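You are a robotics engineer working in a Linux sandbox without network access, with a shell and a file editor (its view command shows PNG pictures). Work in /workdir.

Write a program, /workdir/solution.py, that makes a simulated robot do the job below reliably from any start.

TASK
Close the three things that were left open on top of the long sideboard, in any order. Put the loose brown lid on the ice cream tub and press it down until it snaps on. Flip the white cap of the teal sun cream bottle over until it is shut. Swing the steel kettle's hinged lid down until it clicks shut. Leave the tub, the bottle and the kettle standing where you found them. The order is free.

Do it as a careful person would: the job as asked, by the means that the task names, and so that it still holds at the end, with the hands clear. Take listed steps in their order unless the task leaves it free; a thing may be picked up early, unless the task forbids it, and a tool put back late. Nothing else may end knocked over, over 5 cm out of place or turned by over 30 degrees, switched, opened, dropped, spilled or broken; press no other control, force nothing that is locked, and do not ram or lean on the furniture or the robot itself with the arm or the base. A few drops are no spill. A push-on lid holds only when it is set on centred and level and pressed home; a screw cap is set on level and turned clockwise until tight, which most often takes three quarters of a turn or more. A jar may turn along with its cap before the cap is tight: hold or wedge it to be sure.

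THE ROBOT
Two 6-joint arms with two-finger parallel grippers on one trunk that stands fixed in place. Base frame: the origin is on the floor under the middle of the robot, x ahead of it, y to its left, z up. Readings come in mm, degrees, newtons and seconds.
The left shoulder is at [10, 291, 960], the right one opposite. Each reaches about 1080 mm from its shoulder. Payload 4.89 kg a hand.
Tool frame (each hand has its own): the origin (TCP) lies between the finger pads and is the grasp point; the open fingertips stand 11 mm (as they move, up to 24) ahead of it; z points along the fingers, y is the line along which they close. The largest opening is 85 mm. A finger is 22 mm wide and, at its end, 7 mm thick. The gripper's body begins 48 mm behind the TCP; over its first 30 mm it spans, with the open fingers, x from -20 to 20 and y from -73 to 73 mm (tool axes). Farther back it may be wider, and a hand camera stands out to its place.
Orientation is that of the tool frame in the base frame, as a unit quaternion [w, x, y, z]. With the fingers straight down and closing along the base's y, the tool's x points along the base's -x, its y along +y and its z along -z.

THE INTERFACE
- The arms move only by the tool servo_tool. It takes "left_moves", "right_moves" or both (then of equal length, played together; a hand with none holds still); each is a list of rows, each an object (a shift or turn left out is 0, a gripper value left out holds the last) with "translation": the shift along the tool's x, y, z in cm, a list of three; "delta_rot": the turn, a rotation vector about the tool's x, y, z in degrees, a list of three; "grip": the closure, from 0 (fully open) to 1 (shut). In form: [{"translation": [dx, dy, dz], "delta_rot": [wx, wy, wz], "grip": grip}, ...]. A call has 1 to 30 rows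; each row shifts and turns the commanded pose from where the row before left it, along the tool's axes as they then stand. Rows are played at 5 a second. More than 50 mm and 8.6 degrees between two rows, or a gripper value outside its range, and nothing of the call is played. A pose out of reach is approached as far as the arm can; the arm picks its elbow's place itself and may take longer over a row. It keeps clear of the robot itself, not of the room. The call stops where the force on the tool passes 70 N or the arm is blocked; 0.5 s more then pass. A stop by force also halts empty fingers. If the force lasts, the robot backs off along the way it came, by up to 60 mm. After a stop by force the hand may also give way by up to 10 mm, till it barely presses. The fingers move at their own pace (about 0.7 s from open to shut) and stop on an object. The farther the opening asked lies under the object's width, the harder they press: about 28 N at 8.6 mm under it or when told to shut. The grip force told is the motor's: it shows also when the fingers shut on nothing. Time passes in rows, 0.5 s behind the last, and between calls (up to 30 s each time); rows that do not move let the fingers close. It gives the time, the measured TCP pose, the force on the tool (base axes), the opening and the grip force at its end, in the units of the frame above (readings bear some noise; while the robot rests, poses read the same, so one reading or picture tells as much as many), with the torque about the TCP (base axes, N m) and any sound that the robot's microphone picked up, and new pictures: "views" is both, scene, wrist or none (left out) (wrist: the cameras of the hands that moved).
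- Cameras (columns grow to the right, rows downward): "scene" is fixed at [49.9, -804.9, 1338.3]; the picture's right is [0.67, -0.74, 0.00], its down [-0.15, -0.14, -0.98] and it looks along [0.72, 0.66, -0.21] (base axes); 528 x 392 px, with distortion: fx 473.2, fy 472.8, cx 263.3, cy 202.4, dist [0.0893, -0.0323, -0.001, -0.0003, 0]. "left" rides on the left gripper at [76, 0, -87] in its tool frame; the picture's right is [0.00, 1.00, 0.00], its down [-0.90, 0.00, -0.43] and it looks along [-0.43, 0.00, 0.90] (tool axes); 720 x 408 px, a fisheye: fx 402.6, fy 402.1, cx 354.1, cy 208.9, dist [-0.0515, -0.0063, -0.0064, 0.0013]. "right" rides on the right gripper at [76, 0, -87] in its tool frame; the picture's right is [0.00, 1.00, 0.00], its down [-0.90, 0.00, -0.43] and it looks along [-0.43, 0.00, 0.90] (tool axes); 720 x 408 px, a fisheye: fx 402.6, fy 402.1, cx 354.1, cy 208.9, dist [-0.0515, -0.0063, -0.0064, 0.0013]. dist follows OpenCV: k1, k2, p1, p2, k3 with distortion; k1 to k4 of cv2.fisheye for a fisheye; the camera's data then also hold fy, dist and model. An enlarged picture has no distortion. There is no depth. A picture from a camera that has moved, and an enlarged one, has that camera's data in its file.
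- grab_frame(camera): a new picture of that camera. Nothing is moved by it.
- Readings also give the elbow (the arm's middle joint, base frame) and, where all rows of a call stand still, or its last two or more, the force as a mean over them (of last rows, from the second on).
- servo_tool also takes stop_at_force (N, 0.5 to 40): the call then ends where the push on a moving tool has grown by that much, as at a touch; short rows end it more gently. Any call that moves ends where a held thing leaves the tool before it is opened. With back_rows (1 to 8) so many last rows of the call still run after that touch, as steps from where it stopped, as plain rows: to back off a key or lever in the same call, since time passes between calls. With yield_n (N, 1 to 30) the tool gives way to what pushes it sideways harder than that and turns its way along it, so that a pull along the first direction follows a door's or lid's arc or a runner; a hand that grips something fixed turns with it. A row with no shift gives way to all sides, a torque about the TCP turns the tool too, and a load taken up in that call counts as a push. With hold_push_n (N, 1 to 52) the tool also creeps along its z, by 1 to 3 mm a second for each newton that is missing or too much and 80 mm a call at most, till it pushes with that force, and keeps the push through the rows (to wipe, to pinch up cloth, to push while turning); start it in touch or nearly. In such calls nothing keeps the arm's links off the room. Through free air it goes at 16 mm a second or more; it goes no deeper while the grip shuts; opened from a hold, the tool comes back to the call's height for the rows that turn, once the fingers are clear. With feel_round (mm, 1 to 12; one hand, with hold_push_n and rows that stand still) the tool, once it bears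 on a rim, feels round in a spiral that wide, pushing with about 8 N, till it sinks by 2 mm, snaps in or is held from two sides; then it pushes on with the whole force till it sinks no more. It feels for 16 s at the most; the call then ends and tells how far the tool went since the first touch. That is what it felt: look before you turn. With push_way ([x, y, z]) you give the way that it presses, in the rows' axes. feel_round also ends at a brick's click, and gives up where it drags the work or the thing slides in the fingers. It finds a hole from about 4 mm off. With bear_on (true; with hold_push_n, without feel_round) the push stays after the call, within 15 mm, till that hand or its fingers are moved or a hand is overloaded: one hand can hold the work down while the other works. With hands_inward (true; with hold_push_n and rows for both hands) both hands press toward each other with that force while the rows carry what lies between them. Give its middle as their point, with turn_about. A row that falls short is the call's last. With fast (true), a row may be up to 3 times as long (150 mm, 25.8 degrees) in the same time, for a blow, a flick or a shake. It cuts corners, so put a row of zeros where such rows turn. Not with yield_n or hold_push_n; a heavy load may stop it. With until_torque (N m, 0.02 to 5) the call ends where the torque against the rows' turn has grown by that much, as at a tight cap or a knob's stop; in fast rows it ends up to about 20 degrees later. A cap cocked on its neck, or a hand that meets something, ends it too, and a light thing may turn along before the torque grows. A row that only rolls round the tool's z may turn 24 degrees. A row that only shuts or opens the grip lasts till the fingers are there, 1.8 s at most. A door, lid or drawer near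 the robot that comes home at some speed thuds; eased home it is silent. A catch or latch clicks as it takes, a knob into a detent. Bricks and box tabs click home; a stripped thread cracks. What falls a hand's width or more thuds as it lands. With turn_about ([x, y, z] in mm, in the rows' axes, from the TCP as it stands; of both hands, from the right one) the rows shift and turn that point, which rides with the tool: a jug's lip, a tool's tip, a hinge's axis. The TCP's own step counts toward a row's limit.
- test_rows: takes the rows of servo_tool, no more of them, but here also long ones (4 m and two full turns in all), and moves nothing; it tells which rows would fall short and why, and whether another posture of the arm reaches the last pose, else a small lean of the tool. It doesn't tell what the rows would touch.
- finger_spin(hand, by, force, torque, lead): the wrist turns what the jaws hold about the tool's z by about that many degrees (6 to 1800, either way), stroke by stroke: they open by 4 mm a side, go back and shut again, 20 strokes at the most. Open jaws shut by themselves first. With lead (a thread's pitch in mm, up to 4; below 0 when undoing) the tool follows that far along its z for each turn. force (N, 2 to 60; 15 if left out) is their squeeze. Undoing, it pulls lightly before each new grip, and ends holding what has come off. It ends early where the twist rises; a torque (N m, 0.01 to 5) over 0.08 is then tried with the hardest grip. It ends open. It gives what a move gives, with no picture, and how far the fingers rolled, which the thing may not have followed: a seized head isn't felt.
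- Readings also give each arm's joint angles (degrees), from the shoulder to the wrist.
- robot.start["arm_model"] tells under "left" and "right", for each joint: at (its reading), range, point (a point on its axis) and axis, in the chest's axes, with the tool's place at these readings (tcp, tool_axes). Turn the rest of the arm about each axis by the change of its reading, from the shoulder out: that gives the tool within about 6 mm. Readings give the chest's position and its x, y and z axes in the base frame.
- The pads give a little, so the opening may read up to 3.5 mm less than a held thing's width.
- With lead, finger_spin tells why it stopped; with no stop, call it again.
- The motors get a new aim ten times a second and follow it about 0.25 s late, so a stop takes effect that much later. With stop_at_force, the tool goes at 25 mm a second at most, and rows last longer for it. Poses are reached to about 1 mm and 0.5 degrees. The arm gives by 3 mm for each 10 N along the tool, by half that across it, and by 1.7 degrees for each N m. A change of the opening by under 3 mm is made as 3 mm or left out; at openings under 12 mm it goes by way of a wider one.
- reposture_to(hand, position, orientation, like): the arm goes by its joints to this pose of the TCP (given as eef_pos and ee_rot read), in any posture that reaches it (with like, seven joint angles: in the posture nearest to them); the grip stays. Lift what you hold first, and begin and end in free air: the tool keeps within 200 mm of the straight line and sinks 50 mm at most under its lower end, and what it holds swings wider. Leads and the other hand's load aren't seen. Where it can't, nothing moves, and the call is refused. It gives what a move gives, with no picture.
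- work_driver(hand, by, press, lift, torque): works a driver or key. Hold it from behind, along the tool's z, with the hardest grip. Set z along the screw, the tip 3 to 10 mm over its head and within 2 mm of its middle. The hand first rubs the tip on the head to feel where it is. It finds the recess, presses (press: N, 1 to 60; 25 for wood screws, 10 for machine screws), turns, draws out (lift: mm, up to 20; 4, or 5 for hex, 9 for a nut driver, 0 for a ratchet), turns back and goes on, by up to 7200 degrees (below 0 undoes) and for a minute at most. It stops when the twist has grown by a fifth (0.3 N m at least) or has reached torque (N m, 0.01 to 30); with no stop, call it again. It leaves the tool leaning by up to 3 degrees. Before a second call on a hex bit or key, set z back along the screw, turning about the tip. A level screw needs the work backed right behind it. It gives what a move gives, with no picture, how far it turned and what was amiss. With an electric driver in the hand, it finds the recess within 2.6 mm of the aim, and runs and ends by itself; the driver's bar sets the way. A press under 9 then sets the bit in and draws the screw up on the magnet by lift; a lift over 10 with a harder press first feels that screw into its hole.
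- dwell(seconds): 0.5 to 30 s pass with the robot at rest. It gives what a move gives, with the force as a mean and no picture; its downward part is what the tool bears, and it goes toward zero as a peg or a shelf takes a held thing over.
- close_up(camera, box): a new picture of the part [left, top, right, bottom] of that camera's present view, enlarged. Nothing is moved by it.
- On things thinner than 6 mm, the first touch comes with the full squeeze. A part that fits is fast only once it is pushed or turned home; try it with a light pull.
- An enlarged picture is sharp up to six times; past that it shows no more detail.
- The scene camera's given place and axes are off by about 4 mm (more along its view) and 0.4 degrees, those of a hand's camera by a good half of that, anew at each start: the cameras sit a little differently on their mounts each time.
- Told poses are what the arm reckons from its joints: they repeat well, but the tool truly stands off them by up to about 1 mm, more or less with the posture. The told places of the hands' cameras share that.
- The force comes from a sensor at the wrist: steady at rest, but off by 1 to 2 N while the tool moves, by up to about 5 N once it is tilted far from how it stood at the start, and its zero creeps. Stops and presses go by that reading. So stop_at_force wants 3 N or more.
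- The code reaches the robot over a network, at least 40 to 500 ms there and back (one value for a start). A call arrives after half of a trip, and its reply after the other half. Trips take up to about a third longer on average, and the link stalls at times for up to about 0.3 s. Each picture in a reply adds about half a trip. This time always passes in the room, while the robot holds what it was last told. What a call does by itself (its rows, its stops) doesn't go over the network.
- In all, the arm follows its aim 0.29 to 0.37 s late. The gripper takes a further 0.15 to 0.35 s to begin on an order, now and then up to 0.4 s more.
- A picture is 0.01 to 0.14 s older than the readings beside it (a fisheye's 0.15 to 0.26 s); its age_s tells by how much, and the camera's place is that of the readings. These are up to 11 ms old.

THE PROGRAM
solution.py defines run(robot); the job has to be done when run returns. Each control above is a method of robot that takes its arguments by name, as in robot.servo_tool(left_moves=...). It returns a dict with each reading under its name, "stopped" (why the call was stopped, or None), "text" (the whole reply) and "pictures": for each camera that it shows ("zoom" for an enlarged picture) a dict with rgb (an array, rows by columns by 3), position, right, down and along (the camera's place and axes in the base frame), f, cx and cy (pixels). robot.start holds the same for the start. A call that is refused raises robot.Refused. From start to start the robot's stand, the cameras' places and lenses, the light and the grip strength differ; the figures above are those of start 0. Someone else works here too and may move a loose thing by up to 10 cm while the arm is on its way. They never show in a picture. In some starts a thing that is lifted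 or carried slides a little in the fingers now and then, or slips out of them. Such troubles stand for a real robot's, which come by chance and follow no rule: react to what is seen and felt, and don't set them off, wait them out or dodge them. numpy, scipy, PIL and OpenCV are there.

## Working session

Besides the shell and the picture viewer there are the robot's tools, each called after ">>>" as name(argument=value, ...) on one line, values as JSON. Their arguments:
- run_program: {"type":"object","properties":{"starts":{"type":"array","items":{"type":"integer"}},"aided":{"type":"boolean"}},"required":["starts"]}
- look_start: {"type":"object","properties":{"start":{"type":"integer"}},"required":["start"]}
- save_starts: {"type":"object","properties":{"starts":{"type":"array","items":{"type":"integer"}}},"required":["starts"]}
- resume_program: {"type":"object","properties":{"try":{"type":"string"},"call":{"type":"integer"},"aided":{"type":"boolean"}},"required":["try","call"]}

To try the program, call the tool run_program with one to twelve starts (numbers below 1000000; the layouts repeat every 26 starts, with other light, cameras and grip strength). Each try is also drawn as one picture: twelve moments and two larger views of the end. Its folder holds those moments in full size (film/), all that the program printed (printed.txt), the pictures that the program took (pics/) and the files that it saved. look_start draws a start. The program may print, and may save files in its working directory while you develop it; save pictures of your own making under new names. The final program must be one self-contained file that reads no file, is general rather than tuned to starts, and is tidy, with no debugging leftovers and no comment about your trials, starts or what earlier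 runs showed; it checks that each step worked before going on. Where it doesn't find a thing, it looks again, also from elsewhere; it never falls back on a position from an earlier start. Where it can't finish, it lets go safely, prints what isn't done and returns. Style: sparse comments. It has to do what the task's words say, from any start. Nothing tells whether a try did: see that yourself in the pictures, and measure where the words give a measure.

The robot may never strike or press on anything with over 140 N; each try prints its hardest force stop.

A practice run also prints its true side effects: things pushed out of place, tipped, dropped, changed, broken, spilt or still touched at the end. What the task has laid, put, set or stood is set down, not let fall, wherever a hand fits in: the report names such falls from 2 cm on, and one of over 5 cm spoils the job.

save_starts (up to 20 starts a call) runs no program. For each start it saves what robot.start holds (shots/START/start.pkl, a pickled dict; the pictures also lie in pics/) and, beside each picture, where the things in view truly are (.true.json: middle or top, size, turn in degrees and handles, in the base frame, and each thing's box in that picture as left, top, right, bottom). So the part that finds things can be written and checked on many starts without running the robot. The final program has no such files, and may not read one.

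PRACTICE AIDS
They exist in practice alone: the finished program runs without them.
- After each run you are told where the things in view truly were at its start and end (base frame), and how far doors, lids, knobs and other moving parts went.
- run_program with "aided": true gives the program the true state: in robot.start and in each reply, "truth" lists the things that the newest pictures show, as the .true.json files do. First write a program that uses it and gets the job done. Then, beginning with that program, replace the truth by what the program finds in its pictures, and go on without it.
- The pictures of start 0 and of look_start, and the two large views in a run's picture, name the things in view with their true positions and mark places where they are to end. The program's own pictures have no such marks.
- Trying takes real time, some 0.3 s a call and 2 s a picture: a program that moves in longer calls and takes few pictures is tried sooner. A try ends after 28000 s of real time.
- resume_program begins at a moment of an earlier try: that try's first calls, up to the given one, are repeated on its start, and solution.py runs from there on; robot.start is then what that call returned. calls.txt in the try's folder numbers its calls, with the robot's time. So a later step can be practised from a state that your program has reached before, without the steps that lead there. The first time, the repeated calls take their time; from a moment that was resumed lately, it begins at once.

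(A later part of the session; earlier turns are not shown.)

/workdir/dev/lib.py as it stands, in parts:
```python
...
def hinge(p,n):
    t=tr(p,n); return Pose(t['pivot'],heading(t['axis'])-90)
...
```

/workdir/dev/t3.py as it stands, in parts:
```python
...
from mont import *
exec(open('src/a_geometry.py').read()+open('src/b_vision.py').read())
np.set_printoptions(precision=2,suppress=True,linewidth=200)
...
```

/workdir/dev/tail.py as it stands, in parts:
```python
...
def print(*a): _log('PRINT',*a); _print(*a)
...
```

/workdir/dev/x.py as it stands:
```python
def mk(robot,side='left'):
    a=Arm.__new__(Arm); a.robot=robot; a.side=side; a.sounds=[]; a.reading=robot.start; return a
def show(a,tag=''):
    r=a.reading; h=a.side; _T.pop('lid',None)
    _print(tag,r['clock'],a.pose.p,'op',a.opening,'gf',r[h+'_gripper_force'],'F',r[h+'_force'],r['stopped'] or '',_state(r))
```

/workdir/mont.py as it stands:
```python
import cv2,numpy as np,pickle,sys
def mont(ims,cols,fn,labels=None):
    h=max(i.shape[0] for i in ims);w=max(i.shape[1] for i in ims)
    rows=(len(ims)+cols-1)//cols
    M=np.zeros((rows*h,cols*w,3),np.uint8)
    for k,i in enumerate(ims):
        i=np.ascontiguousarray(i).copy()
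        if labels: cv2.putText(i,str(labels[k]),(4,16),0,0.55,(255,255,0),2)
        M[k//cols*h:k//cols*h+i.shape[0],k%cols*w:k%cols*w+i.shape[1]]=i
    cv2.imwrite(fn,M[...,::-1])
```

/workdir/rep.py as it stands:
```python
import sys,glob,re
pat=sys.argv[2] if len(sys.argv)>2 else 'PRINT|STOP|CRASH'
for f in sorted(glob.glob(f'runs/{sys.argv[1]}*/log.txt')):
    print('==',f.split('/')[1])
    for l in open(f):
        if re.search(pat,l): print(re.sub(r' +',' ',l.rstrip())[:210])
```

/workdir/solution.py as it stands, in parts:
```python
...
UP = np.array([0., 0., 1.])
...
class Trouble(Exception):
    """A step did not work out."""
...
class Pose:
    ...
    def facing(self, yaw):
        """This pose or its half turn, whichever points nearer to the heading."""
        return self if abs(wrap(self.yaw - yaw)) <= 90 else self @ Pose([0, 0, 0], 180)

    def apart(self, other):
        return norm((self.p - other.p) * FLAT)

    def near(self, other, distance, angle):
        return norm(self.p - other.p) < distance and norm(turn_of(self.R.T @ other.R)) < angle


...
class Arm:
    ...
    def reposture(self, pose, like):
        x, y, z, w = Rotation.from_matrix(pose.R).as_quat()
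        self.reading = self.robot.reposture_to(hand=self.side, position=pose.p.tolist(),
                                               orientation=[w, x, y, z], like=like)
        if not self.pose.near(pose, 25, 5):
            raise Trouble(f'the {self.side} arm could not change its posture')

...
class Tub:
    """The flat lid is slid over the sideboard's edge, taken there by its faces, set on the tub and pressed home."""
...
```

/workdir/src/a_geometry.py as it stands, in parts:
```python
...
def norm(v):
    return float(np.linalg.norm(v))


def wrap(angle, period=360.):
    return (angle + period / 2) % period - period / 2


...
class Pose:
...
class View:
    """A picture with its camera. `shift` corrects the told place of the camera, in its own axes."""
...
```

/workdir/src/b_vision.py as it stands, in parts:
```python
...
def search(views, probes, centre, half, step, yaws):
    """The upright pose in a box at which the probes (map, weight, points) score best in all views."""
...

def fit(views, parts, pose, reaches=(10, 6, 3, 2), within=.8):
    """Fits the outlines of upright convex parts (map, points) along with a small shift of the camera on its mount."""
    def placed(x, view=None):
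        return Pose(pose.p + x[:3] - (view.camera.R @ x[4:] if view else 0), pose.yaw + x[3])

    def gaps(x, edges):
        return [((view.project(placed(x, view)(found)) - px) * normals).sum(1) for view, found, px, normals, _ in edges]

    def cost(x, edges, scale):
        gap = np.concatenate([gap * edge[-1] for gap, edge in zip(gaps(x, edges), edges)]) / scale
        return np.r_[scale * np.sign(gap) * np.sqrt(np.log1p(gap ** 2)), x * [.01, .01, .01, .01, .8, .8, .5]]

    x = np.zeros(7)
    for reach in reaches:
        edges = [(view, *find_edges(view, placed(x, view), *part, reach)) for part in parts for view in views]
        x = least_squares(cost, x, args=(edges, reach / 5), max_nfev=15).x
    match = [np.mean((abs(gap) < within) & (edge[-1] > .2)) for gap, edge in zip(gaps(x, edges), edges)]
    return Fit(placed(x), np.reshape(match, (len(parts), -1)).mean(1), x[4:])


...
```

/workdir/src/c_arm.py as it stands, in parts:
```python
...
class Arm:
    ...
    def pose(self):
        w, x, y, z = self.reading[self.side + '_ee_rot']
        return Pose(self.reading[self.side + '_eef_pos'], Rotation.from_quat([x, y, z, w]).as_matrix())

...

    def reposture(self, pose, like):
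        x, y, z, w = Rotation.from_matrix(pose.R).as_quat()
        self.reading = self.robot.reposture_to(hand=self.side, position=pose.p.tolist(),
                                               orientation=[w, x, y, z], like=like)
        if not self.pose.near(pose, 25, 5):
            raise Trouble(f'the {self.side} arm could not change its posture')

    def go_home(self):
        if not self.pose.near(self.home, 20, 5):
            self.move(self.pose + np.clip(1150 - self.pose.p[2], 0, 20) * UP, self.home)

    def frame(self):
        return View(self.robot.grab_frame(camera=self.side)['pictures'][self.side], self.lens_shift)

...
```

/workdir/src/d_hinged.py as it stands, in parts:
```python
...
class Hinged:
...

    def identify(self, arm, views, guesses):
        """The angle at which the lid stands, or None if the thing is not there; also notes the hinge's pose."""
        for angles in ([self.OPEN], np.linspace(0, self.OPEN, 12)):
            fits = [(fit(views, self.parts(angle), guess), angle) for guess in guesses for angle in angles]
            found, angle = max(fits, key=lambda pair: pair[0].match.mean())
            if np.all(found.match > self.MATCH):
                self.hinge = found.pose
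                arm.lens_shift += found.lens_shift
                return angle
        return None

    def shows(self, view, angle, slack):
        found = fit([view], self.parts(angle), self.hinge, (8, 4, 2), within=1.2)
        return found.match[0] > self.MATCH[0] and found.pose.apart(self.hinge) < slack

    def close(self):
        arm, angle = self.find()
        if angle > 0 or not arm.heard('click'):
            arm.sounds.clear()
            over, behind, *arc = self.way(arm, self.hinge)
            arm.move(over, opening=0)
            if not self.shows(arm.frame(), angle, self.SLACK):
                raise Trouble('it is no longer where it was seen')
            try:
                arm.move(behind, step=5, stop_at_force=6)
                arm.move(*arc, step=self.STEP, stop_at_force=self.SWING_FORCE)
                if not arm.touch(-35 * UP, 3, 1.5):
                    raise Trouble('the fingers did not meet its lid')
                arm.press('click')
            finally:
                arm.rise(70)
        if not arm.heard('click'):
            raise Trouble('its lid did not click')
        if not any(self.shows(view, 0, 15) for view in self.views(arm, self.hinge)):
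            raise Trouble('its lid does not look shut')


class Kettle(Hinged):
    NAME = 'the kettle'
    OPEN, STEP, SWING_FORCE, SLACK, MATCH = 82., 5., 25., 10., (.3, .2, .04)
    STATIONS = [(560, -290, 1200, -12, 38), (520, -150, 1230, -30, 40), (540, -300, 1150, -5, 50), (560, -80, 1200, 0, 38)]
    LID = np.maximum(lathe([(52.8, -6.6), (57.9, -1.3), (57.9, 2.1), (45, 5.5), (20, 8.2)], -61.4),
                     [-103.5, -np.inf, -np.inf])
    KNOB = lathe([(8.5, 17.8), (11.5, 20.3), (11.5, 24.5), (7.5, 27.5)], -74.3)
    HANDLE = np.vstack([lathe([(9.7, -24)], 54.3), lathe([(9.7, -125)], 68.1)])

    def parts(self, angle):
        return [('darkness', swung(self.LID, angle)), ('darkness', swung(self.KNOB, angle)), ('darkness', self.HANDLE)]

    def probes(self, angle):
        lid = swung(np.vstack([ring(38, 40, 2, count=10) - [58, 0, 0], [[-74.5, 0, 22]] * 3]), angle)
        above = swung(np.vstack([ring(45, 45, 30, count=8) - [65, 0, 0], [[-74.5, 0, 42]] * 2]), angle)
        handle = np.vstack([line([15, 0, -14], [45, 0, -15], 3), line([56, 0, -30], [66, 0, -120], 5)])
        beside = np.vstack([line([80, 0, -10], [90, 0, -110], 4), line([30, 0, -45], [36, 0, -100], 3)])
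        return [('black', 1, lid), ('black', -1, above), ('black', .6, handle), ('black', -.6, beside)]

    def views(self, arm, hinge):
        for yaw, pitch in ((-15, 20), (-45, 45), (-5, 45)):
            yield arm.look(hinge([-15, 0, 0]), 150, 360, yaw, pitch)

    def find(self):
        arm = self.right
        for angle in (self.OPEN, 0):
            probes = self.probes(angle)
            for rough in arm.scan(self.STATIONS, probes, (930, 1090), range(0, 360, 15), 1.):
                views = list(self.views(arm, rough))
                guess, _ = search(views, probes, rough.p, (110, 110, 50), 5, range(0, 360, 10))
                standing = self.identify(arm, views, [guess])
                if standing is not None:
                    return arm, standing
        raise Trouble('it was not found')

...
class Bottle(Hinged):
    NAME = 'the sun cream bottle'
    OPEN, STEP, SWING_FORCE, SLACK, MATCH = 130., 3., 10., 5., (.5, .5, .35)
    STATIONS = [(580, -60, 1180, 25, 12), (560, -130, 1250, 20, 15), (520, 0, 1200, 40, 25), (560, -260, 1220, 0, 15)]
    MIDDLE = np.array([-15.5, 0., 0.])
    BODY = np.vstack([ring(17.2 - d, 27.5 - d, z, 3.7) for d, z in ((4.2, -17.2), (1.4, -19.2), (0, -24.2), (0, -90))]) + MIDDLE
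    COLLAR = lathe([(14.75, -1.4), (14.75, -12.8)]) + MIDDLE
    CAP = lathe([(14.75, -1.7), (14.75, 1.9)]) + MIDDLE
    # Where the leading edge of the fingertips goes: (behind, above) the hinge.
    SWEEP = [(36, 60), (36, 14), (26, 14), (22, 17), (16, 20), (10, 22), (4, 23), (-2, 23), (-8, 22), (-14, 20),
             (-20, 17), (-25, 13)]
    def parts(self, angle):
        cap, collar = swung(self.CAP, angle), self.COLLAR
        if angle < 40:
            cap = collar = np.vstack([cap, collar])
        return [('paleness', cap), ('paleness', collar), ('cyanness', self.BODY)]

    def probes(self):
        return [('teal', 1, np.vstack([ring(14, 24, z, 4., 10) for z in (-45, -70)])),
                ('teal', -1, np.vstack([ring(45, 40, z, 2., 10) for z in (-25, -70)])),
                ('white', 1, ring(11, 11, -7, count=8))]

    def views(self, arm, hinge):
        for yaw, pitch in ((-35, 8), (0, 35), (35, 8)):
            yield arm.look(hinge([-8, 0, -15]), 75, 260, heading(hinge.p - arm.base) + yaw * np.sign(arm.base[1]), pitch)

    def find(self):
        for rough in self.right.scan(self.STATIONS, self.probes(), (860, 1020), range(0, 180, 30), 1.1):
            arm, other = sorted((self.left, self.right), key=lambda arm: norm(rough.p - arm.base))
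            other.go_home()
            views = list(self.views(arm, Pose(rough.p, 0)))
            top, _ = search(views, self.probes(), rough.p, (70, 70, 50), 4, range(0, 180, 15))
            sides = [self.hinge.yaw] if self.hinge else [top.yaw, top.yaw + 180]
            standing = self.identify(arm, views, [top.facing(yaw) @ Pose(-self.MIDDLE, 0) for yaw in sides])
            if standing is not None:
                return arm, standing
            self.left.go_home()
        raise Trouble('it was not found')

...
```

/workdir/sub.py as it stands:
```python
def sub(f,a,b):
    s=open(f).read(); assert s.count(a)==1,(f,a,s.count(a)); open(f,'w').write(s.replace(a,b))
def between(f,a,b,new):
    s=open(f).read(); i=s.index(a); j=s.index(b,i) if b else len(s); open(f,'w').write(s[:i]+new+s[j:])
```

```bash
cd /workdir/dev && cat > t14.py <<'E'
from lib import *
sets=pickle.load(open('ksets.pkl','rb'))
K=Kettle(None,None)
ims=[]
for n,s in sets:
    T=hinge(s[0],'kettle lid'); views=[View(p) for p in s]
    t0=time.time()
    g,sc=search(views,K.probes(82),T.p+[7,-3,4],(110,110,50),5,range(0,360,10)); t1=time.time()
    g2,sc2=search(views,K.probes(82),g.p,(14,14,14),2,g.yaw+np.arange(-12,13,3)); t2=time.time()
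    o=f'{n} g {g.p-T.p} {g.yaw-T.yaw:.0f} g2 {g2.p-T.p} {g2.yaw-T.yaw:.0f} '
    for gg,re in ((g,(10,6,3,2)),(g2,(10,6,3,2)),(g,(16,16,10,6,3,2)),(T,(6,3,2))):
        f=fit(views,K.parts(82),gg,re); o+=f'|{norm(f.pose.p-T.p):.1f} {f.pose.yaw-T.yaw:.0f} {f.match} '
    print(o, f'{t1-t0:.1f} {t2-t1:.1f}')
E
python3 t14.py
```

```text
013_start0 g [-3. -3.  4.] -3 g2 [11. -7. -4.] -3 |0.6 0 [0.61 0.58 0.15] |0.5 0 [0.62 0.6  0.18] |0.6 0 [0.64 0.65 0.15] |0.5 0 [0.63 0.6  0.18]  0.2 0.3
014_start116 g [12. -3. -1.] -1 g2 [16. -3. -9.] -4 |1.1 0 [0.63 0.63 0.18] |1.0 0 [0.63 0.68 0.18] |1.0 0 [0.63 0.67 0.19] |1.0 0 [0.63 0.68 0.17]  0.1 0.2
014_start117 g [-3. -3.  4.] -7 g2 [ 1. -3.  2.] -10 |1.3 -0 [0.6  0.52 0.2 ] |1.2 -0 [0.61 0.5  0.18] |1.3 -0 [0.6  0.57 0.19] |1.2 -0 [0.61 0.6  0.17]  0.1 0.2
014_start118 g [-3. -3.  4.] -5 g2 [ 5. -5. -2.] -5 |0.9 -0 [0.59 0.55 0.18] |0.8 -0 [0.59 0.55 0.18] |0.8 -0 [0.59 0.5  0.19] |0.7 -0 [0.6  0.59 0.19]  0.1 0.2
014_start119 g [ 2.  2. -6.] -14 g2 [4. 0. 0.] -5 |9.3 -11 [0.27 0.19 0.13] |5.2 0 [0.56 0.59 0.19] |5.3 0 [0.54 0.62 0.16] |5.5 1 [0.55 0.57 0.21]  0.1 0.2
014_start120 g [-3. -3.  4.] -4 g2 [ 7. -5. -2.] -4 |1.7 -0 [0.61 0.64 0.19] |1.6 -0 [0.59 0.61 0.18] |1.7 -0 [0.6  0.61 0.18] |1.8 -0 [0.6  0.62 0.18]  0.1 0.2
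014_start121 g [-3. -8.  4.] -6 g2 [ 1. -8.  0.] -9 |3.0 -0 [0.61 0.61 0.17] |3.1 -0 [0.64 0.59 0.18] |3.1 -0 [0.63 0.64 0.18] |2.9 -0 [0.62 0.57 0.19]  0.1 0.2
014_start122 g [-13.  -3.  -1.] -16 g2 [ 1. -3. -3.] -13 |10.0 -14 [0.27 0.23 0.13] |7.4 -9 [0.3  0.21 0.13] |8.9 -6 [0.37 0.14 0.07] |1.7 0 [0.64 0.62 0.21]  0.1 0.2
014_start122 g [-23.  -3.   4.] -16 g2 [-9. -1. -6.] -7 |26.1 -20 [0.14 0.05 0.2 ] |2.2 0 [0.63 0.51 0.21] |10.6 -16 [0.28 0.18 0.15] |2.3 0 [0.63 0.56 0.2 ]  0.1 0.2
014_start123 g [-3. -3. -1.] -15 g2 [-7. -1. -9.] -3 |7.5 -13 [0.27 0.27 0.17] |0.9 0 [0.56 0.62 0.22] |15.3 -13 [0.25 0.07 0.16] |0.9 0 [0.62 0.6  0.2 ]  0.1 0.2
018_start110 g [-3. -3.  4.] -9 g2 [-7.  3. -8.] 0 |4.3 -8 [0.33 0.09 0.19] |3.2 0 [0.6  0.64 0.18] |3.3 0 [0.62 0.67 0.17] |3.5 0 [0.61 0.54 0.18]  0.1 0.2
018_start110 g [ 2. -3. -1.] -9 g2 [  8.   1. -11.] -9 |5.7 -8 [0.29 0.24 0.2 ] |3.3 0 [0.62 0.58 0.17] |3.1 0 [0.66 0.62 0.16] |3.3 0 [0.62 0.62 0.15]  0.1 0.2
018_start116 g [17. -3. -6.] -1 g2 [ 7. -1.  0.] -7 |1.0 0 [0.6  0.64 0.18] |0.9 0 [0.61 0.65 0.18] |1.1 0 [0.61 0.62 0.16] |0.9 0 [0.6  0.61 0.2 ]  0.1 0.2
018_start116 g [ 2. -8.  4.] -1 g2 [12. -4. -8.] -7 |1.0 0 [0.62 0.57 0.17] |1.0 0 [0.63 0.58 0.19] |1.0 0 [0.63 0.6  0.16] |1.0 0 [0.63 0.55 0.17]  0.1 0.2
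018_start117 g [-3. -3.  4.] -7 g2 [ 1. -3.  2.] -7 |1.2 -0 [0.61 0.55 0.18] |1.2 -0 [0.61 0.58 0.17] |1.2 -0 [0.6  0.54 0.19] |1.2 -0 [0.63 0.6  0.16]  0.1 0.2
018_start119 g [ 2.  2. -6.] -14 g2 [  0.   2. -10.] -5 |9.3 -11 [0.27 0.19 0.13] |5.4 0 [0.57 0.61 0.18] |5.4 1 [0.54 0.59 0.17] |5.7 1 [0.57 0.5  0.2 ]  0.1 0.2
018_start119 g [-8.  2. -1.] -14 g2 [-4.  0.  3.] -11 |8.5 -10 [0.35 0.24 0.11] |8.3 -10 [0.35 0.25 0.13] |5.2 0 [0.59 0.51 0.19] |5.5 0 [0.6  0.57 0.19]  0.1 0.2
018_start120 g [-3. -3.  4.] -4 g2 [ 7. -5. -2.] -4 |1.4 -0 [0.62 0.51 0.2 ] |1.4 -0 [0.63 0.52 0.21] |1.5 -0 [0.62 0.61 0.2 ] |1.2 -0 [0.62 0.62 0.19]  0.1 0.2
018_start121 g [-3. -8.  4.] -6 g2 [ 1. -8.  0.] -9 |2.9 -0 [0.63 0.6  0.2 ] |3.0 -0 [0.64 0.57 0.21] |2.8 -0 [0.64 0.57 0.18] |2.9 -0 [0.61 0.54 0.18]  0.1 0.2
```

```bash
cd /workdir/dev && cat > t14.py <<'E'
from lib import *
sets=pickle.load(open('ksets.pkl','rb'))
K=Kettle(None,None)
rng=np.random.default_rng(0)
for n,s in sets:
    T=hinge(s[0],'kettle lid'); views=[View(p) for p in s]; o=n
    for k in range(3):
        g,sc=search(views,K.probes(82),T.p+rng.uniform(-20,20,3),(110,110,50),5,np.arange(0,360,10)+rng.uniform(0,10)); t1=time.time()
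        fs=[fit(views,K.parts(82),g@Pose([0,0,0],d)) for d in (-16,-8,0,8,16)]
        f=max(fs,key=lambda f:f.match.mean())
        o+=f' |{norm(g.p-T.p):.0f} {wrap(g.yaw-T.yaw):.0f} -> {norm(f.pose.p-T.p):.1f} {f.pose.yaw-T.yaw:.0f} {f.match[:2]} {sum(x.match[0]>.5 for x in fs)}'
    print(o, f'{time.time()-t1:.1f}')
E
python3 t14.py
```

```text
013_start0 |5 -3 -> 0.7 0 [0.62 0.59] 4 |4 4 -> 0.5 0 [0.63 0.62] 3 |4 -3 -> 0.6 0 [0.64 0.59] 4 0.6
014_start116 |7 1 -> 1.0 0 [0.63 0.64] 2 |10 -7 -> 1.0 0 [0.65 0.7 ] 2 |5 -5 -> 1.0 0 [0.63 0.67] 2 0.7
014_start117 |9 -7 -> 1.1 -0 [0.59 0.6 ] 2 |5 -3 -> 1.3 -0 [0.62 0.61] 3 |6 -4 -> 1.2 -0 [0.62 0.54] 4 0.6
014_start118 |11 -1 -> 0.8 -0 [0.59 0.61] 4 |8 -1 -> 0.8 -0 [0.61 0.59] 4 |6 1 -> 0.8 -0 [0.61 0.51] 4 0.7
014_start119 |9 -2 -> 5.3 1 [0.56 0.63] 4 |11 -13 -> 5.3 0 [0.56 0.59] 2 |13 -13 -> 5.4 1 [0.56 0.6 ] 2 0.7
014_start120 |4 -8 -> 1.6 -0 [0.63 0.61] 3 |5 -5 -> 1.7 -0 [0.59 0.63] 4 |5 -5 -> 1.7 -0 [0.6  0.64] 4 0.7
014_start121 |11 -2 -> 2.9 -0 [0.63 0.61] 3 |14 -1 -> 3.0 -0 [0.62 0.61] 4 |7 2 -> 3.0 -0 [0.63 0.6 ] 3 0.7
014_start122 |14 -6 -> 1.8 0 [0.65 0.65] 3 |12 -16 -> 1.7 0 [0.67 0.61] 2 |11 -16 -> 1.7 0 [0.63 0.63] 2 0.7
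014_start122 |7 -8 -> 2.3 0 [0.63 0.57] 3 |8 -7 -> 2.3 0 [0.64 0.56] 3 |7 -6 -> 2.3 0 [0.63 0.55] 3 0.7
014_start123 |9 -5 -> 0.9 0 [0.61 0.58] 2 |9 -10 -> 0.9 0 [0.6  0.64] 2 |10 -4 -> 0.9 0 [0.59 0.57] 2 0.7
018_start110 |8 -13 -> 3.4 0 [0.61 0.68] 2 |7 -7 -> 3.2 0 [0.6  0.67] 3 |7 -13 -> 3.3 0 [0.62 0.68] 2 0.7
018_start110 |4 -5 -> 3.2 0 [0.65 0.62] 2 |8 -5 -> 3.2 0 [0.64 0.67] 3 |5 -7 -> 3.1 0 [0.61 0.65] 3 0.7
018_start116 |9 -3 -> 0.9 0 [0.62 0.65] 2 |7 -7 -> 1.0 0 [0.62 0.66] 3 |9 -4 -> 1.0 0 [0.58 0.66] 2 0.7
018_start116 |6 -11 -> 1.0 0 [0.64 0.62] 3 |7 -11 -> 1.0 0 [0.61 0.64] 2 |7 -3 -> 1.0 0 [0.64 0.58] 4 0.6
018_start117 |8 -7 -> 1.2 -0 [0.59 0.59] 1 |13 1 -> 1.2 -0 [0.61 0.58] 4 |15 0 -> 1.2 -0 [0.59 0.54] 1 0.8
018_start119 |6 -7 -> 5.5 0 [0.55 0.55] 3 |13 -5 -> 5.6 0 [0.54 0.55] 3 |4 -9 -> 5.5 1 [0.57 0.6 ] 3 0.7
018_start119 |10 -8 -> 5.3 0 [0.59 0.59] 3 |6 -8 -> 5.3 0 [0.61 0.62] 3 |17 -12 -> 19.0 -15 [0.14 0.21] 0 0.8
018_start120 |5 -4 -> 1.3 -0 [0.62 0.62] 4 |5 -0 -> 1.3 -0 [0.63 0.62] 4 |3 -10 -> 1.4 -0 [0.61 0.65] 3 0.7
018_start121 |18 -8 -> 2.8 -0 [0.64 0.59] 2 |8 -5 -> 2.8 -0 [0.64 0.62] 3 |7 -4 -> 2.8 -0 [0.63 0.61] 4 0.7
```

```bash
cd /workdir/dev && sed -i 's/fs=\[fit(views,K.parts(82),g@Pose(\[0,0,0\],d))/fs=[fit(views,K.parts(82),search(views,K.probes(82),g.p,(20,20,12),4,[g.yaw+d])[0],(12,10,6,3,2))/' t14.py && python3 t14.py; cd ..; python3 rep.py 01[48] 'fit shows'
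```

```text
013_start0 |5 -3 -> 0.6 0 [0.64 0.61] 4 |4 4 -> 0.6 0 [0.62 0.62] 5 |4 -3 -> 0.7 0 [0.63 0.62] 4 0.9
014_start116 |7 1 -> 1.1 0 [0.63 0.69] 4 |10 -7 -> 1.0 0 [0.65 0.71] 3 |5 -5 -> 1.0 0 [0.62 0.69] 3 1.0
014_start117 |9 -7 -> 1.1 -0 [0.63 0.57] 4 |5 -3 -> 1.3 -0 [0.62 0.61] 4 |6 -4 -> 1.3 -0 [0.61 0.57] 4 1.0
014_start118 |11 -1 -> 0.9 -0 [0.59 0.59] 5 |8 -1 -> 0.7 -0 [0.6  0.54] 4 |6 1 -> 0.8 -0 [0.61 0.61] 5 1.0
014_start119 |9 -2 -> 5.3 0 [0.56 0.61] 4 |11 -13 -> 5.4 0 [0.54 0.62] 2 |13 -13 -> 5.2 0 [0.57 0.58] 2 1.2
014_start120 |4 -8 -> 1.7 -0 [0.62 0.63] 4 |5 -5 -> 1.8 -0 [0.62 0.64] 4 |5 -5 -> 1.7 -0 [0.63 0.64] 4 1.0
014_start121 |11 -2 -> 3.0 -0 [0.62 0.64] 4 |14 -1 -> 2.9 -0 [0.62 0.63] 5 |7 2 -> 3.0 -0 [0.63 0.64] 5 0.9
014_start122 |14 -6 -> 1.7 0 [0.65 0.62] 3 |12 -16 -> 1.7 0 [0.68 0.62] 2 |11 -16 -> 1.7 0 [0.63 0.61] 2 1.0
014_start122 |7 -8 -> 2.3 0 [0.63 0.53] 3 |8 -7 -> 2.2 0 [0.62 0.57] 3 |7 -6 -> 2.2 0 [0.65 0.57] 4 1.0
014_start123 |9 -5 -> 0.9 0 [0.59 0.62] 3 |9 -10 -> 0.9 0 [0.59 0.61] 3 |10 -4 -> 0.9 0 [0.59 0.61] 4 1.1
018_start110 |8 -13 -> 3.4 0 [0.62 0.68] 3 |7 -7 -> 3.3 0 [0.61 0.66] 3 |7 -13 -> 3.5 0 [0.62 0.69] 2 1.1
018_start110 |4 -5 -> 3.1 0 [0.64 0.66] 3 |8 -5 -> 3.1 0 [0.63 0.65] 4 |5 -7 -> 3.3 0 [0.65 0.65] 3 1.0
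018_start116 |9 -3 -> 1.0 0 [0.62 0.66] 4 |7 -7 -> 0.9 0 [0.62 0.65] 3 |9 -4 -> 0.9 0 [0.61 0.7 ] 4 1.1
018_start116 |6 -11 -> 1.0 0 [0.64 0.6 ] 3 |7 -11 -> 1.0 0 [0.65 0.65] 3 |7 -3 -> 1.0 0 [0.64 0.65] 4 1.0
018_start117 |8 -7 -> 1.2 -0 [0.59 0.6 ] 4 |13 1 -> 1.2 -0 [0.61 0.55] 5 |15 0 -> 1.2 -0 [0.61 0.57] 5 0.9
018_start119 |6 -7 -> 5.4 0 [0.58 0.6 ] 3 |13 -5 -> 5.5 0 [0.56 0.55] 3 |4 -9 -> 5.4 0 [0.57 0.59] 3 1.1
018_start119 |10 -8 -> 5.2 0 [0.6  0.57] 3 |6 -8 -> 5.2 0 [0.59 0.54] 3 |17 -12 -> 5.3 0 [0.6  0.58] 2 1.1
018_start120 |5 -4 -> 1.5 -0 [0.62 0.61] 4 |5 -0 -> 1.4 -0 [0.64 0.66] 5 |3 -10 -> 1.4 -0 [0.61 0.66] 3 1.1
018_start121 |18 -8 -> 2.8 -0 [0.65 0.61] 4 |8 -5 -> 2.9 -0 [0.65 0.59] 4 |7 -4 -> 2.9 -0 [0.65 0.62] 4 1.0
== 014_start116
 fit shows (<897.6 -335.0 1012.0 y90.0 t0.0>, array([0.48, 0.38, 0.23]))
 fit shows (<899.9 -334.7 1012.0 y91.5 t0.0>, array([0.76, 0.52, 0.23]))
 fit shows (<755.5 38.3 934.3 y1.2 t0.0>, array([0.75, 0.8 , 0.51]))
 fit shows (<755.9 38.9 934.3 y1.3 t0.0>, array([0.83, 0.83, 0.55]))
== 014_start117
 fit shows (<839.7 -385.8 1012.6 y85.4 t0.0>, array([0.48, 0.38, 0.33]))
 fit shows (<844.7 -386.2 1012.6 y86.5 t0.0>, array([0.73, 0.62, 0.15]))
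 fit shows (<698.5 1.6 929.9 y176.9 t0.0>, array([0.16, 0.16, 0.36]))
 fit shows (<696.6 -1.2 934.9 y-173.7 t0.0>, array([0.23, 0.23, 0.4 ]))
 fit shows (<698.8 2.0 929.9 y176.2 t0.0>, array([0.23, 0.23, 0.31]))
 fit shows (<698.6 2.1 929.5 y176.3 t0.0>, array([0.13, 0.13, 0.27]))
== 014_start118
 fit shows (<800.0 -380.5 1011.6 y83.4 t0.0>, array([0.43, 0.38, 0.2 ]))
 fit shows (<803.1 -379.6 1011.6 y84.4 t0.0>, array([0.7 , 0.5 , 0.17]))
 fit shows (<705.3 8.6 934.7 y-5.6 t0.0>, array([0.77, 0.8 , 0.68]))
 fit shows (<704.9 8.9 934.7 y-4.3 t0.0>, array([0.83, 0.83, 0.64]))
== 014_start119
 fit shows (<917.9 -283.6 1010.5 y93.3 t0.0>, array([0.52, 0.38, 0.07]))
 fit shows (<924.8 -281.2 1010.5 y92.4 t0.0>, array([0.66, 0.52, 0.22]))
 fit shows (<761.9 81.8 937.1 y4.4 t0.0>, array([0.72, 0.77, 0.7 ]))
 fit shows (<761.8 81.7 937.1 y5.0 t0.0>, array([0.83, 0.83, 0.66]))
== 014_start120
 fit shows (<785.0 -420.6 1010.4 y82.8 t0.0>, array([0.49, 0.44, 0.28]))
 fit shows (<788.4 -421.6 1010.4 y83.8 t0.0>, array([0.7 , 0.54, 0.25]))
 fit shows (<691.5 -32.8 935.9 y-5.7 t0.0>, array([0.74, 0.86, 0.69]))
 fit shows (<690.5 -32.9 935.9 y-4.4 t0.0>, array([0.88, 0.88, 0.56]))
== 014_start121
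 fit shows (<800.8 -373.8 1011.2 y84.5 t0.0>, array([0.55, 0.31, 0.23]))
 fit shows (<803.5 -374.0 1011.2 y85.4 t0.0>, array([0.71, 0.62, 0.22]))
 fit shows (<696.1 19.6 934.7 y-4.2 t0.0>, array([0.64, 0.78, 0.67]))
 fit shows (<696.0 19.5 934.9 y-4.2 t0.0>, array([0.78, 0.86, 0.67]))
 fit shows (<695.9 19.5 934.8 y-4.2 t0.0>, array([0.69, 0.86, 0.7 ]))
 fit shows (<695.9 19.5 934.8 y-4.2 t0.0>, array([0.64, 0.86, 0.63]))
== 014_start122
 fit shows (<898.9 -263.0 1010.9 y95.1 t0.0>, array([0.46, 0.25, 0.23]))
 fit shows (<905.8 -260.3 1010.9 y94.6 t0.0>, array([0.65, 0.48, 0.33]))
 fit shows (<736.8 99.4 938.7 y7.5 t0.0>, array([0.42, 0.54, 0.47]))
 fit shows (<733.0 99.3 938.7 y8.1 t0.0>, array([0.77, 0.77, 0.64]))
== 014_start123
 fit shows (<861.8 -219.4 1011.2 y94.2 t0.0>, array([0.55, 0.38, 0.28]))
 fit shows (<864.7 -219.1 1011.2 y95.0 t0.0>, array([0.69, 0.32, 0.37]))
 fit shows (<696.5 144.2 939.6 y5.3 t0.0>, array([0.72, 0.89, 0.72]))
 fit shows (<696.0 143.6 939.6 y5.8 t0.0>, array([0.86, 0.86, 0.59]))
== 018_start110
 fit shows <884.4 -365.9 1011.9 y88.3 t0.0> [0.54 0.44 0.27] [0. 0. 0.]
 fit shows <883.7 -364.1 1015.0 y89.7 t0.0> [0.69 0.65 0.13] [-0. 0. 0.]
 fit shows <764.6 12.2 935.1 y-1.6 t0.0> [0.72 0.92 0.79] [-0. -0. -0.]
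 fit shows <762.6 16.5 942.8 y1.3 t0.0> [0.86 0.86 0.6 ] [-0. -0. 0.]
== 018_start116
 fit shows <899.6 -335.9 1011.2 y91.1 t0.0> [0.6 0.33 0.17] [ 0. 0. -0.]
 fit shows <896.5 -334.2 1013.9 y91.9 t0.0> [0.71 0.52 0.18] [-0. 0. 0.]
 fit shows <758.2 39.3 935.9 y1.1 t0.0> [0.74 0.94 0.83] [ 0. -0. -0.]
 fit shows <755.9 43.3 943.3 y3.5 t0.0> [0.82 0.82 0.56] [-0. -0. 0.]
== 018_start117
 fit shows <845.4 -387.2 1009.9 y86.8 t0.0> [0.58 0.25 0.12] [-0. 0. -0.]
 fit shows <840.7 -384.6 1014.8 y87.1 t0.0> [0.68 0.64 0.18] [-0. -0. 0.]
 fit shows <730.3 -2.9 930.8 y-3.1 t0.0> [0.81 0.81 0.56] [ 0. 0. -0.]
 fit shows <728.9 2.1 941.8 y-0.1 t0.0> [0.82 0.82 0.57] [-0. -0. 0.]
== 018_start119
 fit shows <923.4 -283.1 1009.5 y94.3 t0.0> [0.52 0.31 0.1 ] [0. 0. 0.]
 fit shows <919.9 -280.1 1013.6 y94.5 t0.0> [0.69 0.64 0.27] [-0. 0. 0.]
 fit shows <762.4 82.3 934.6 y4.5 t0.0> [0.74 0.91 0.81] [ 0. 0. -0.]
 fit shows <760.9 85.8 942.1 y6.7 t0.0> [0.81 0.81 0.64] [-0. -0. 0.]
== 018_start120
 fit shows <784.6 -421.0 1011.1 y83.6 t0.0> [0.49 0.5 0.17] [-0. 0. 0.]
 fit shows <785.1 -420.7 1012.7 y83.9 t0.0> [0.74 0.56 0.2 ] [-0. 0. 0.]
 fit shows <691.8 -33.8 933.7 y-5.9 t0.0> [0.69 0.94 0.85] [-0. 0. -0.]
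 fit shows <690.6 -37.8 941.3 y-6.6 t0.0> [0.92 0.92 0.55] [ 0. -0. 0.]
== 018_start121
 fit shows <805.1 -373.6 1009.9 y85.6 t0.0> [0.56 0.27 0.17] [-0. 0. -0.]
 fit shows <800.5 -372.1 1013.1 y85.7 t0.0> [0.73 0.48 0.25] [-0. 0. 0.]
 fit shows <698.1 15.1 935.1 y-4.3 t0.0> [0.81 0.86 0.83] [ 0. -0. -0.]
 fit shows <696.3 19.5 941.8 y-1.4 t0.0> [0.79 0.79 0.54] [-0. -0. 0.]
```

```bash
cd /workdir; sed -n 20,75p runs/018_start117/log.txt | cut -c1-200
```

```text
20 move r t32 [794.3, -454.1, 1060.6] F [0.5, -0.9, 1.6] op 0.0    TRUE kett 2.8 [844, -387, 1012] y87
21 touch r t36 [794.5, -453.9, 1045.4] F [0.2, -0.8, 2.9] op 0.0  T  TRUE kett 2.6 [844, -387, 1012] y87
22 press r t38 [794.4, -453.9, 1044.9] F [0.7, -1.4, 4.6] op 0.0 5   TRUE kett 2.3 [844, -387, 1012] y87
23 press r t40 [794.0, -454.2, 1042.6] F [1.4, -1.3, 6.7] op 0.0 10  ['heard: click'] TRUE kett 0.4 [844, -387, 1012] y87
24 rise r t42 [794.0, -454.0, 1110.0] F [0.4, -1.0, 1.4] op 0.0    TRUE kett -0.0 [844, -387, 1012] y87
26 views/look/go_look/move r t44 [689.9, -363.1, 1208.0] F [0.7, -0.6, 0.4] op 85.1    
27 views/look/zoom PIC 6 
    fit shows <840.7 -384.6 1014.8 y87.1 t0.0> [0.68 0.64 0.18] [-0. -0.  0.] 
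28 clear_hands/go_home/move r t47 [450.7, -260.3, 1251.3] F [0.4, 0.2, 0.1] op 85.1    
29 find/scan/move r t50 [579.0, -109.2, 1179.5] F [-0.3, -0.4, 0.6] op 85.1    
30 find/scan/frame PIC 7 
31 find/scan/move r t52 [580.6, -10.2, 1180.5] F [0.3, 0.3, 0.2] op 84.8    
32 find/scan/frame PIC 8 
    search scan (<715.0 1.8 932.0 y0.0 t0.0>, 1.6467499732971191) 
33 find/go_home/move r t56 [450.3, -260.3, 1248.7] F [0.5, 0.0, 0.3] op 85.1    
35 find/views/look/go_look/move l t59 [685.3, 53.9, 1057.8] F [1.0, 0.6, -0.2] op 85.1    
36 find/views/look/zoom PIC 9 
38 find/views/look/go_look/move l t62 [611.1, 63.8, 1017.0] F [1.7, 0.0, -1.1] op 85.1    TRUE lid [752, 317, 795] y177.0 t0
39 find/views/look/zoom PIC 10 
41 find/views/look/go_look/move l t65 [649.8, -0.4, 1057.3] F [0.4, 0.0, 0.1] op 85.1    
42 find/views/look/zoom PIC 11 
    search find (<719.0 -2.2 928.0 y135.0 t0.0>, 1.7552499771118164) 
    fit identify <700.5 5.6 935.0 y155.1 t0.0> [0.21 0.91 0.31] [-1.77  1.12  2.35] 
    fit identify <728.7 -7.5 935.1 y-24.8 t0.0> [0.06 0.93 0.32] [-1.81  1.23  2.59] 
    fit identify <699.1 -0.3 934.7 y176.5 t0.0> [0.55 0.55 0.66] [-1.93  1.19  2.83] 
    fit identify <699.4 0.4 924.2 y173.1 t0.0> [0.44 0.44 0.25] [-1.98 -1.34  1.23] 
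    fit identify <699.1 -0.4 934.7 y176.8 t0.0> [0.54 0.54 0.7 ] [-1.88  1.1   3.5 ] 
    fit identify <699.1 -0.4 934.6 y176.7 t0.0> [0.51 0.51 0.7 ] [-1.91  1.09  3.37] 
    fit identify <699.1 -0.1 935.1 y176.1 t0.0> [0.09 0.94 0.6 ] [-1.8   1.34  3.37] 
    fit identify <699.3 1.4 935.1 y170.8 t0.0> [0.13 0.95 0.45] [-1.7   1.27  2.59] 
    fit identify <699.9 4.1 934.9 y160.9 t0.0> [0.1  0.94 0.35] [-1.84  1.09  2.95] 
    fit identify <700.7 5.9 934.9 y153.5 t0.0> [0.11 0.95 0.3 ] [-1.8   1.15  2.55] 
    fit identify <700.6 5.8 934.9 y154.3 t0.0> [0.09 0.93 0.31] [-1.78  1.11  2.62] 
    fit identify <700.5 5.7 934.8 y154.8 t0.0> [0.13 0.95 0.35] [-1.78  1.07  2.76] 
    fit identify <700.8 6.3 935.1 y152.2 t0.0> [0.22 0.92 0.29] [-1.77  1.21  2.52] 
    fit identify <700.5 5.6 935.0 y155.1 t0.0> [0.21 0.91 0.31] [-1.77  1.12  2.35] 
    fit identify <730.0 -2.3 934.7 y-3.7 t0.0> [0.55 0.55 0.62] [-1.91  1.16  2.85] 
    fit identify <730.0 -2.1 934.6 y-3.2 t0.0> [0.58 0.58 0.66] [-1.89  1.05  3.41] 
    fit identify <730.0 -2.2 934.6 y-3.4 t0.0> [0.56 0.56 0.66] [-1.89  1.03  3.49] 
    fit identify <730.0 -2.2 934.6 y-3.4 t0.0> [0.52 0.52 0.64] [-1.88  1.04  3.46] 
    fit identify <729.7 -4.5 934.9 y-12.7 t0.0> [0.05 0.94 0.35] [-1.73  1.18  2.93] 
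    fit identify <729.4 -5.5 935.0 y-16.9 t0.0> [0.07 0.94 0.35] [-1.78  1.22  3.02] 
    fit identify <729.6 -5.2 935.0 y-15.7 t0.0> [0.1  0.91 0.37] [-1.74  1.24  2.91] 
    fit identify <729.7 -4.5 934.9 y-12.9 t0.0> [0.11 0.93 0.36] [-1.73  1.15  3.08] 
    fit identify <729.6 -4.9 934.9 y-14.2 t0.0> [0.08 0.93 0.36] [-1.79  1.17  2.86] 
    fit identify <729.4 -5.3 935.0 y-16.2 t0.0> [0.05 0.94 0.35] [-1.77  1.18  3.27] 
    fit identify <729.0 -6.7 935.0 y-21.9 t0.0> [0.05 0.95 0.31] [-1.79  1.18  2.95] 
    fit identify <728.7 -7.5 935.1 y-24.8 t0.0> [0.06 0.93 0.32] [-1.81  1.23  2.59] 
44 move l t73 [777.6, -5.3, 1019.1] F [0.0, -0.1, 0.4] op 0.0    
45 frame PIC 12 
    fit shows <730.3 -2.9 930.8 y-3.1 t0.0> [0.81 0.81 0.56] [ 0.  0. -0.] 
46 move l t76 [777.1, -4.6, 971.7] F [0.9, -0.1, 0.7] op 0.0    
47 move l t83 [715.2, -1.8, 971.9] F [0.7, -0.5, 0.6] op 0.0    TRUE flip 14.6 [730, -2, 937] y-3
48 move l t84 [715.2, -1.8, 971.7] F [0.8, -0.3, 0.6] op 0.0    
49 touch l t86 [715.2, -2.0, 967.8] F [1.0, -0.3, 1.7] op 0.0  T  TRUE flip 6.5 [730, -2, 937] y-3
50 press l t88 [715.0, -2.1, 967.1] F [0.6, 0.0, 5.7] op 0.0 5   TRUE flip 5.0 [730, -2, 937] y-3
```

```bash
cd /workdir; grep -n -B3 -A3 'PRINT the ice' runs/018_start120/log.txt | cut -c1-200; grep -n -i 'repost' runs/018_start120/calls.txt | cut -c1-300; sed -n 90,97p runs/018_start120/calls.txt | cut -c1-200; ls runs/018_start120; cat dev/kin.py
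```

```text
104-102 slide_to_edge/see_lid/look/zoom PIC 26 
105-    locate see_lid <642.2 293.2 799.2 y-6.3 t0.0> 
106-103 carry/move l t177 [540.4, 349.7, 1020.0] F [0.3, -0.2, 0.0] op 85.3    
107:PRINT the ice cream tub: it found no way there; nothing moved
108-105 clear_hands/go_home/move l t180 [449.6, 259.1, 1249.7] F [0.0, 0.3, 0.1] op 85.3    
109-107 lid_on_tub/see_lid/look/go_look/move l t184 [674.3, 114.7, 1107.2] F [0.0, -0.1, -0.2] op 85.3    
110-108 lid_on_tub/see_lid/look/zoom PIC 27 
135:135 223.8 s reposture_to
167:167 281.1 s reposture_to
90 151.9 s servo_tool
91 154.5 s servo_tool
92 154.7 s test_rows
93 156.8 s servo_tool
94 157.1 s close_up
95 161.0 s servo_tool
96 165.9 s servo_tool
97 167.4 s servo_tool
calls.txt
film
film.png
log.pkl
log.txt
pics
printed.txt
solution.py
import sys; sys.path.insert(0,'/workdir/dev')
from base import *
from scipy.optimize import least_squares
M=pickle.load(open('/workdir/shots/24/start.pkl','rb'))['arm_model']
def fk(h,q):
    m=M[h]; R=np.eye(3); t=np.zeros(3); pts=[]
    for a,p,ax,v in zip(m['at'],m['point'],m['axis'],q):
        p=np.array(p); pts.append(R@p+t+[0,0,960])
        D=Rot.from_rotvec(np.array(ax)*np.radians(v-a)).as_matrix()
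        t=t+R@(p-D@p); R=R@D
    return R@m['tcp']+t+[0,0,960], R@np.array(m['tool_axes']).T, np.array(pts)
def ik(h,p,R,q0):
    def f(q):
        a,A,_=fk(h,q); return np.r_[a-p,300*Rot.from_matrix(R.T@A).as_rotvec(),q[2]]
    s=least_squares(f,np.array(q0,float)); return s.x,np.linalg.norm(s.fun)
if __name__=='__main__':
    np.set_printoptions(precision=0,suppress=True,linewidth=200)
    for roll in (90,-90):
      for p,y in [([500,350,1000],0),([560,366,795],0),([560,366,795],35),([510,464,795],35),([620,250,795],35),([737,275,900],-55),([687,375,900],-50),([791,160,900],-62)]:
        q,e=ik('left',np.array(p),tool(y,90,roll),[0,50,0,115,75,-90,-roll])
        print(roll,p,y,q,round(e),fk('left',q)[2][3:].ravel())
```

```bash
cd /workdir; cp solution.py sol_keep.py; cat > dev/e8.py <<'E'
def run(robot):
    a=mk(robot); U,L=Tub.UPRIGHT,Tub.LEVEL
    def tr(tag,pose,like):
        t=a.reading['clock']
        try: a.reposture(pose,like); _print(tag,'ok',a.reading['left_joint angles'],round(a.reading['clock']-t,1)); return True
        except robot.Refused as e: _print(tag,'refused',e); return False
    _print(a.reading['left_joint angles'])
    for k in range(6):
        for i in range(4):
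            if tr(f'L{i}',L[0]+[0,0,0 if i<2 else 15*i],L[1]): break
        for i in range(4):
            if tr(f'U{i}',U[0]+[0,0,0 if i<2 else 15*i],U[1]): break
E
cat src/*.py dev/tail.py dev/x.py dev/e8.py > solution.py
```

```text
(no output)
```

>>> resume_program(try="018_start120", call=103, aided=true)

```text
start 120: the program ran to its end; ended at 230 s after 13 calls; force stops 0; side effects: none; picture: runs/019_start120/film.png
truly, at the start (base frame, mm): ice cream tub middle [711.0, 116.0, 839.0], turned -96.0 degrees; flip cap middle [702.0, -34.0, 948.0], turned to 130.0 degrees (shut 0.0, open 130.0); kettle lid middle [786.0, -432.0, 1069.0], turned to 81.8 degrees (shut 0.0, open 82.0); sun cream bottle middle [676.0, -32.0, 866.0], turned -96.0 degrees
truly, at the end (base frame, mm): ice cream tub middle [711.0, 116.0, 839.0], turned -96.0 degrees; flip cap middle [676.0, -32.0, 938.0], turned to -0.0 degrees (shut 0.0, open 130.0); kettle lid middle [781.0, -481.0, 1012.0], turned to -0.0 degrees (shut 0.0, open 82.0); lid middle [642.0, 294.0, 795.0], turned 174.0 degrees; pen middle [764.0, 482.0, 799.0], turned -56.0 degrees; round table mat middle [731.0, 109.0, 792.0], turned 174.0 degrees; usb stick middle [852.0, 463.0, 798.0], turned -26.0 degrees; big water bottle middle [942.0, 213.0, 956.0], turned -96.0 degrees; sun cream bottle middle [676.0, -32.0, 866.0], turned -96.0 degrees; lid middle [942.0, 213.0, 1118.0], turned -96.0 degrees; china drawer middle [755.0, 520.0, 676.0], slid to 0.0 (shut 0.0, open 303.0); postcard middle [753.0, 674.0, 794.0], turned -88.0 degrees
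truly, parts that move: flip cap turns from 0 (shut) to 130 (open) degrees: 130 at the start, -0 to 130 on the way, -0 at the end; kettle lid turns from 0 (shut) to 82 (open) degrees: 81.8 at the start, -0 to 81.8 on the way, -0 at the end; kettle switch turns from 0 (shut) to 14 (open) degrees: 0 at the start, 0 to 0 on the way, 0 at the end; china drawer slides from 0 (shut) to 303 (open) mm: 0 at the start, 0 to 0 on the way, 0 at the end
[-7.8, -0.7, 0.0, 109.0, 108.1, 89.7, -7.7]
L0 refused it found no way there; nothing moved
L1 ok [-13.4, -2.1, 0.0, 136.6, 44.4, -76.5, 90.0] 4.7
U0 ok [-7.8, -0.8, 0.0, 109.1, 108.2, 90.0, -7.8] 4.3
L0 ok [-13.1, -2.1, 0.0, 136.6, 44.5, -77.0, 89.9] 4.4
U0 ok [-7.8, -0.8, 0.0, 108.9, 108.0, 89.9, -7.8] 4.4
L0 ok [-13.2, -2.0, 0.0, 136.6, 44.6, -76.9, 90.0] 4.3
U0 ok [-7.7, -0.8, 0.0, 109.1, 108.4, 90.1, -7.5] 4.4
L0 ok [-13.3, -2.1, 0.0, 136.5, 44.4, -76.7, 89.7] 4.4
U0 ok [-7.8, -0.8, 0.0, 109.1, 108.3, 90.0, -7.9] 4.3
L0 ok [-13.1, -2.1, 0.0, 136.5, 44.3, -77.1, 90.0] 4.4
U0 ok [-7.7, -0.8, 0.0, 109.0, 108.2, 90.0, -7.7] 4.4
L0 ok [-13.3, -2.0, 0.0, 136.6, 44.7, -76.6, 90.1] 4.3
U0 ok [-7.9, -0.8, 0.0, 109.0, 108.2, 89.8, -7.7] 4.4
```

```bash
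cd /workdir; cat > ed.py <<'E'
from sub import *
between('src/c_arm.py','    def reposture(','    def go_home','''    def reposture(self, pose, like):
        x, y, z, w = Rotation.from_matrix(pose.R).as_quat()
        for higher in range(0, 40, 5):
            try:
                self.reading = self.robot.reposture_to(hand=self.side, position=(pose.p + higher * UP).tolist(),
                                                       orientation=[w, x, y, z], like=like)
            except self.robot.Refused:
                continue
            if self.pose.near(pose, 50, 5):
                return
        raise Trouble(f'the {self.side} arm could not change its posture')

''')
f='src/d_hinged.py'
between(f,'    def identify(','    def close(','''    def identify(self, arm, views, guesses):
        """The angle at which the lid stands, or None if the thing is not there; also notes the hinge's pose."""
        for angles in ([self.OPEN], np.linspace(0, self.OPEN, 12)):
            fits = [(fit(views, self.parts(angle), guess), angle) for guess in guesses for angle in angles]
            found, angle = max(fits, key=lambda pair: pair[0].match.mean())
            if np.all(found.match > self.MATCH):
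                self.hinge = found.pose
                arm.lens_shift += found.lens_shift
                return angle
        return None

    def still_there(self, view, angle):
        found = fit([view], self.parts(angle), self.hinge, (8, 4, 2), within=1.2)
        return found.match[0] > .75 * self.MATCH[0] and found.pose.apart(self.hinge) < self.SLACK

''')
sub(f,"self.shows(arm.frame(), angle, self.SLACK)","self.still_there(arm.frame(), angle)")
sub(f,"""        if not any(self.shows(view, 0, 15) for view in self.views(arm, self.hinge)):
""","""        angle = self.identify(arm, list(self.views(arm, self.hinge)), [self.hinge])
        if angle is None or angle > 15:
""")
sub(f,"(.3, .2, .04)","(.42, .33, .04)")
sub(f,"(.5, .5, .35)","(.5, .65, .4)")
sub(f,"""                guess, _ = search(views, probes, rough.p, (110, 110, 50), 5, range(0, 360, 10))
                standing = self.identify(arm, views, [guess])
""","""                near, _ = search(views, probes, rough.p, (110, 110, 50), 5, range(0, 360, 10))
                guesses = [search(views, probes, near.p, (20, 20, 12), 4, [near.yaw + turn])[0]
                           for turn in range(-16, 17, 8)]
                standing = self.identify(arm, views, guesses)
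""")
sub(f,"""            sides = [self.hinge.yaw] if self.hinge else [top.yaw, top.yaw + 180]
            standing = self.identify(arm, views, [top.facing(yaw) @ Pose(-self.MIDDLE, 0) for yaw in sides])
""","""            yaws = self.hinge.yaw + np.arange(-60, 61, 30) if self.hinge else range(0, 360, 30)
            standing = self.identify(arm, views, [Pose(top.p, yaw) @ Pose(-self.MIDDLE, 0) for yaw in yaws])
""")
sub('src/b_vision.py','reaches=(10, 6, 3, 2)','reaches=(12, 10, 6, 3, 2)')
E
python3 ed.py; cat src/*.py dev/tail.py > solution.py; python3 -c "import solution"
```

```text
(no output)
```

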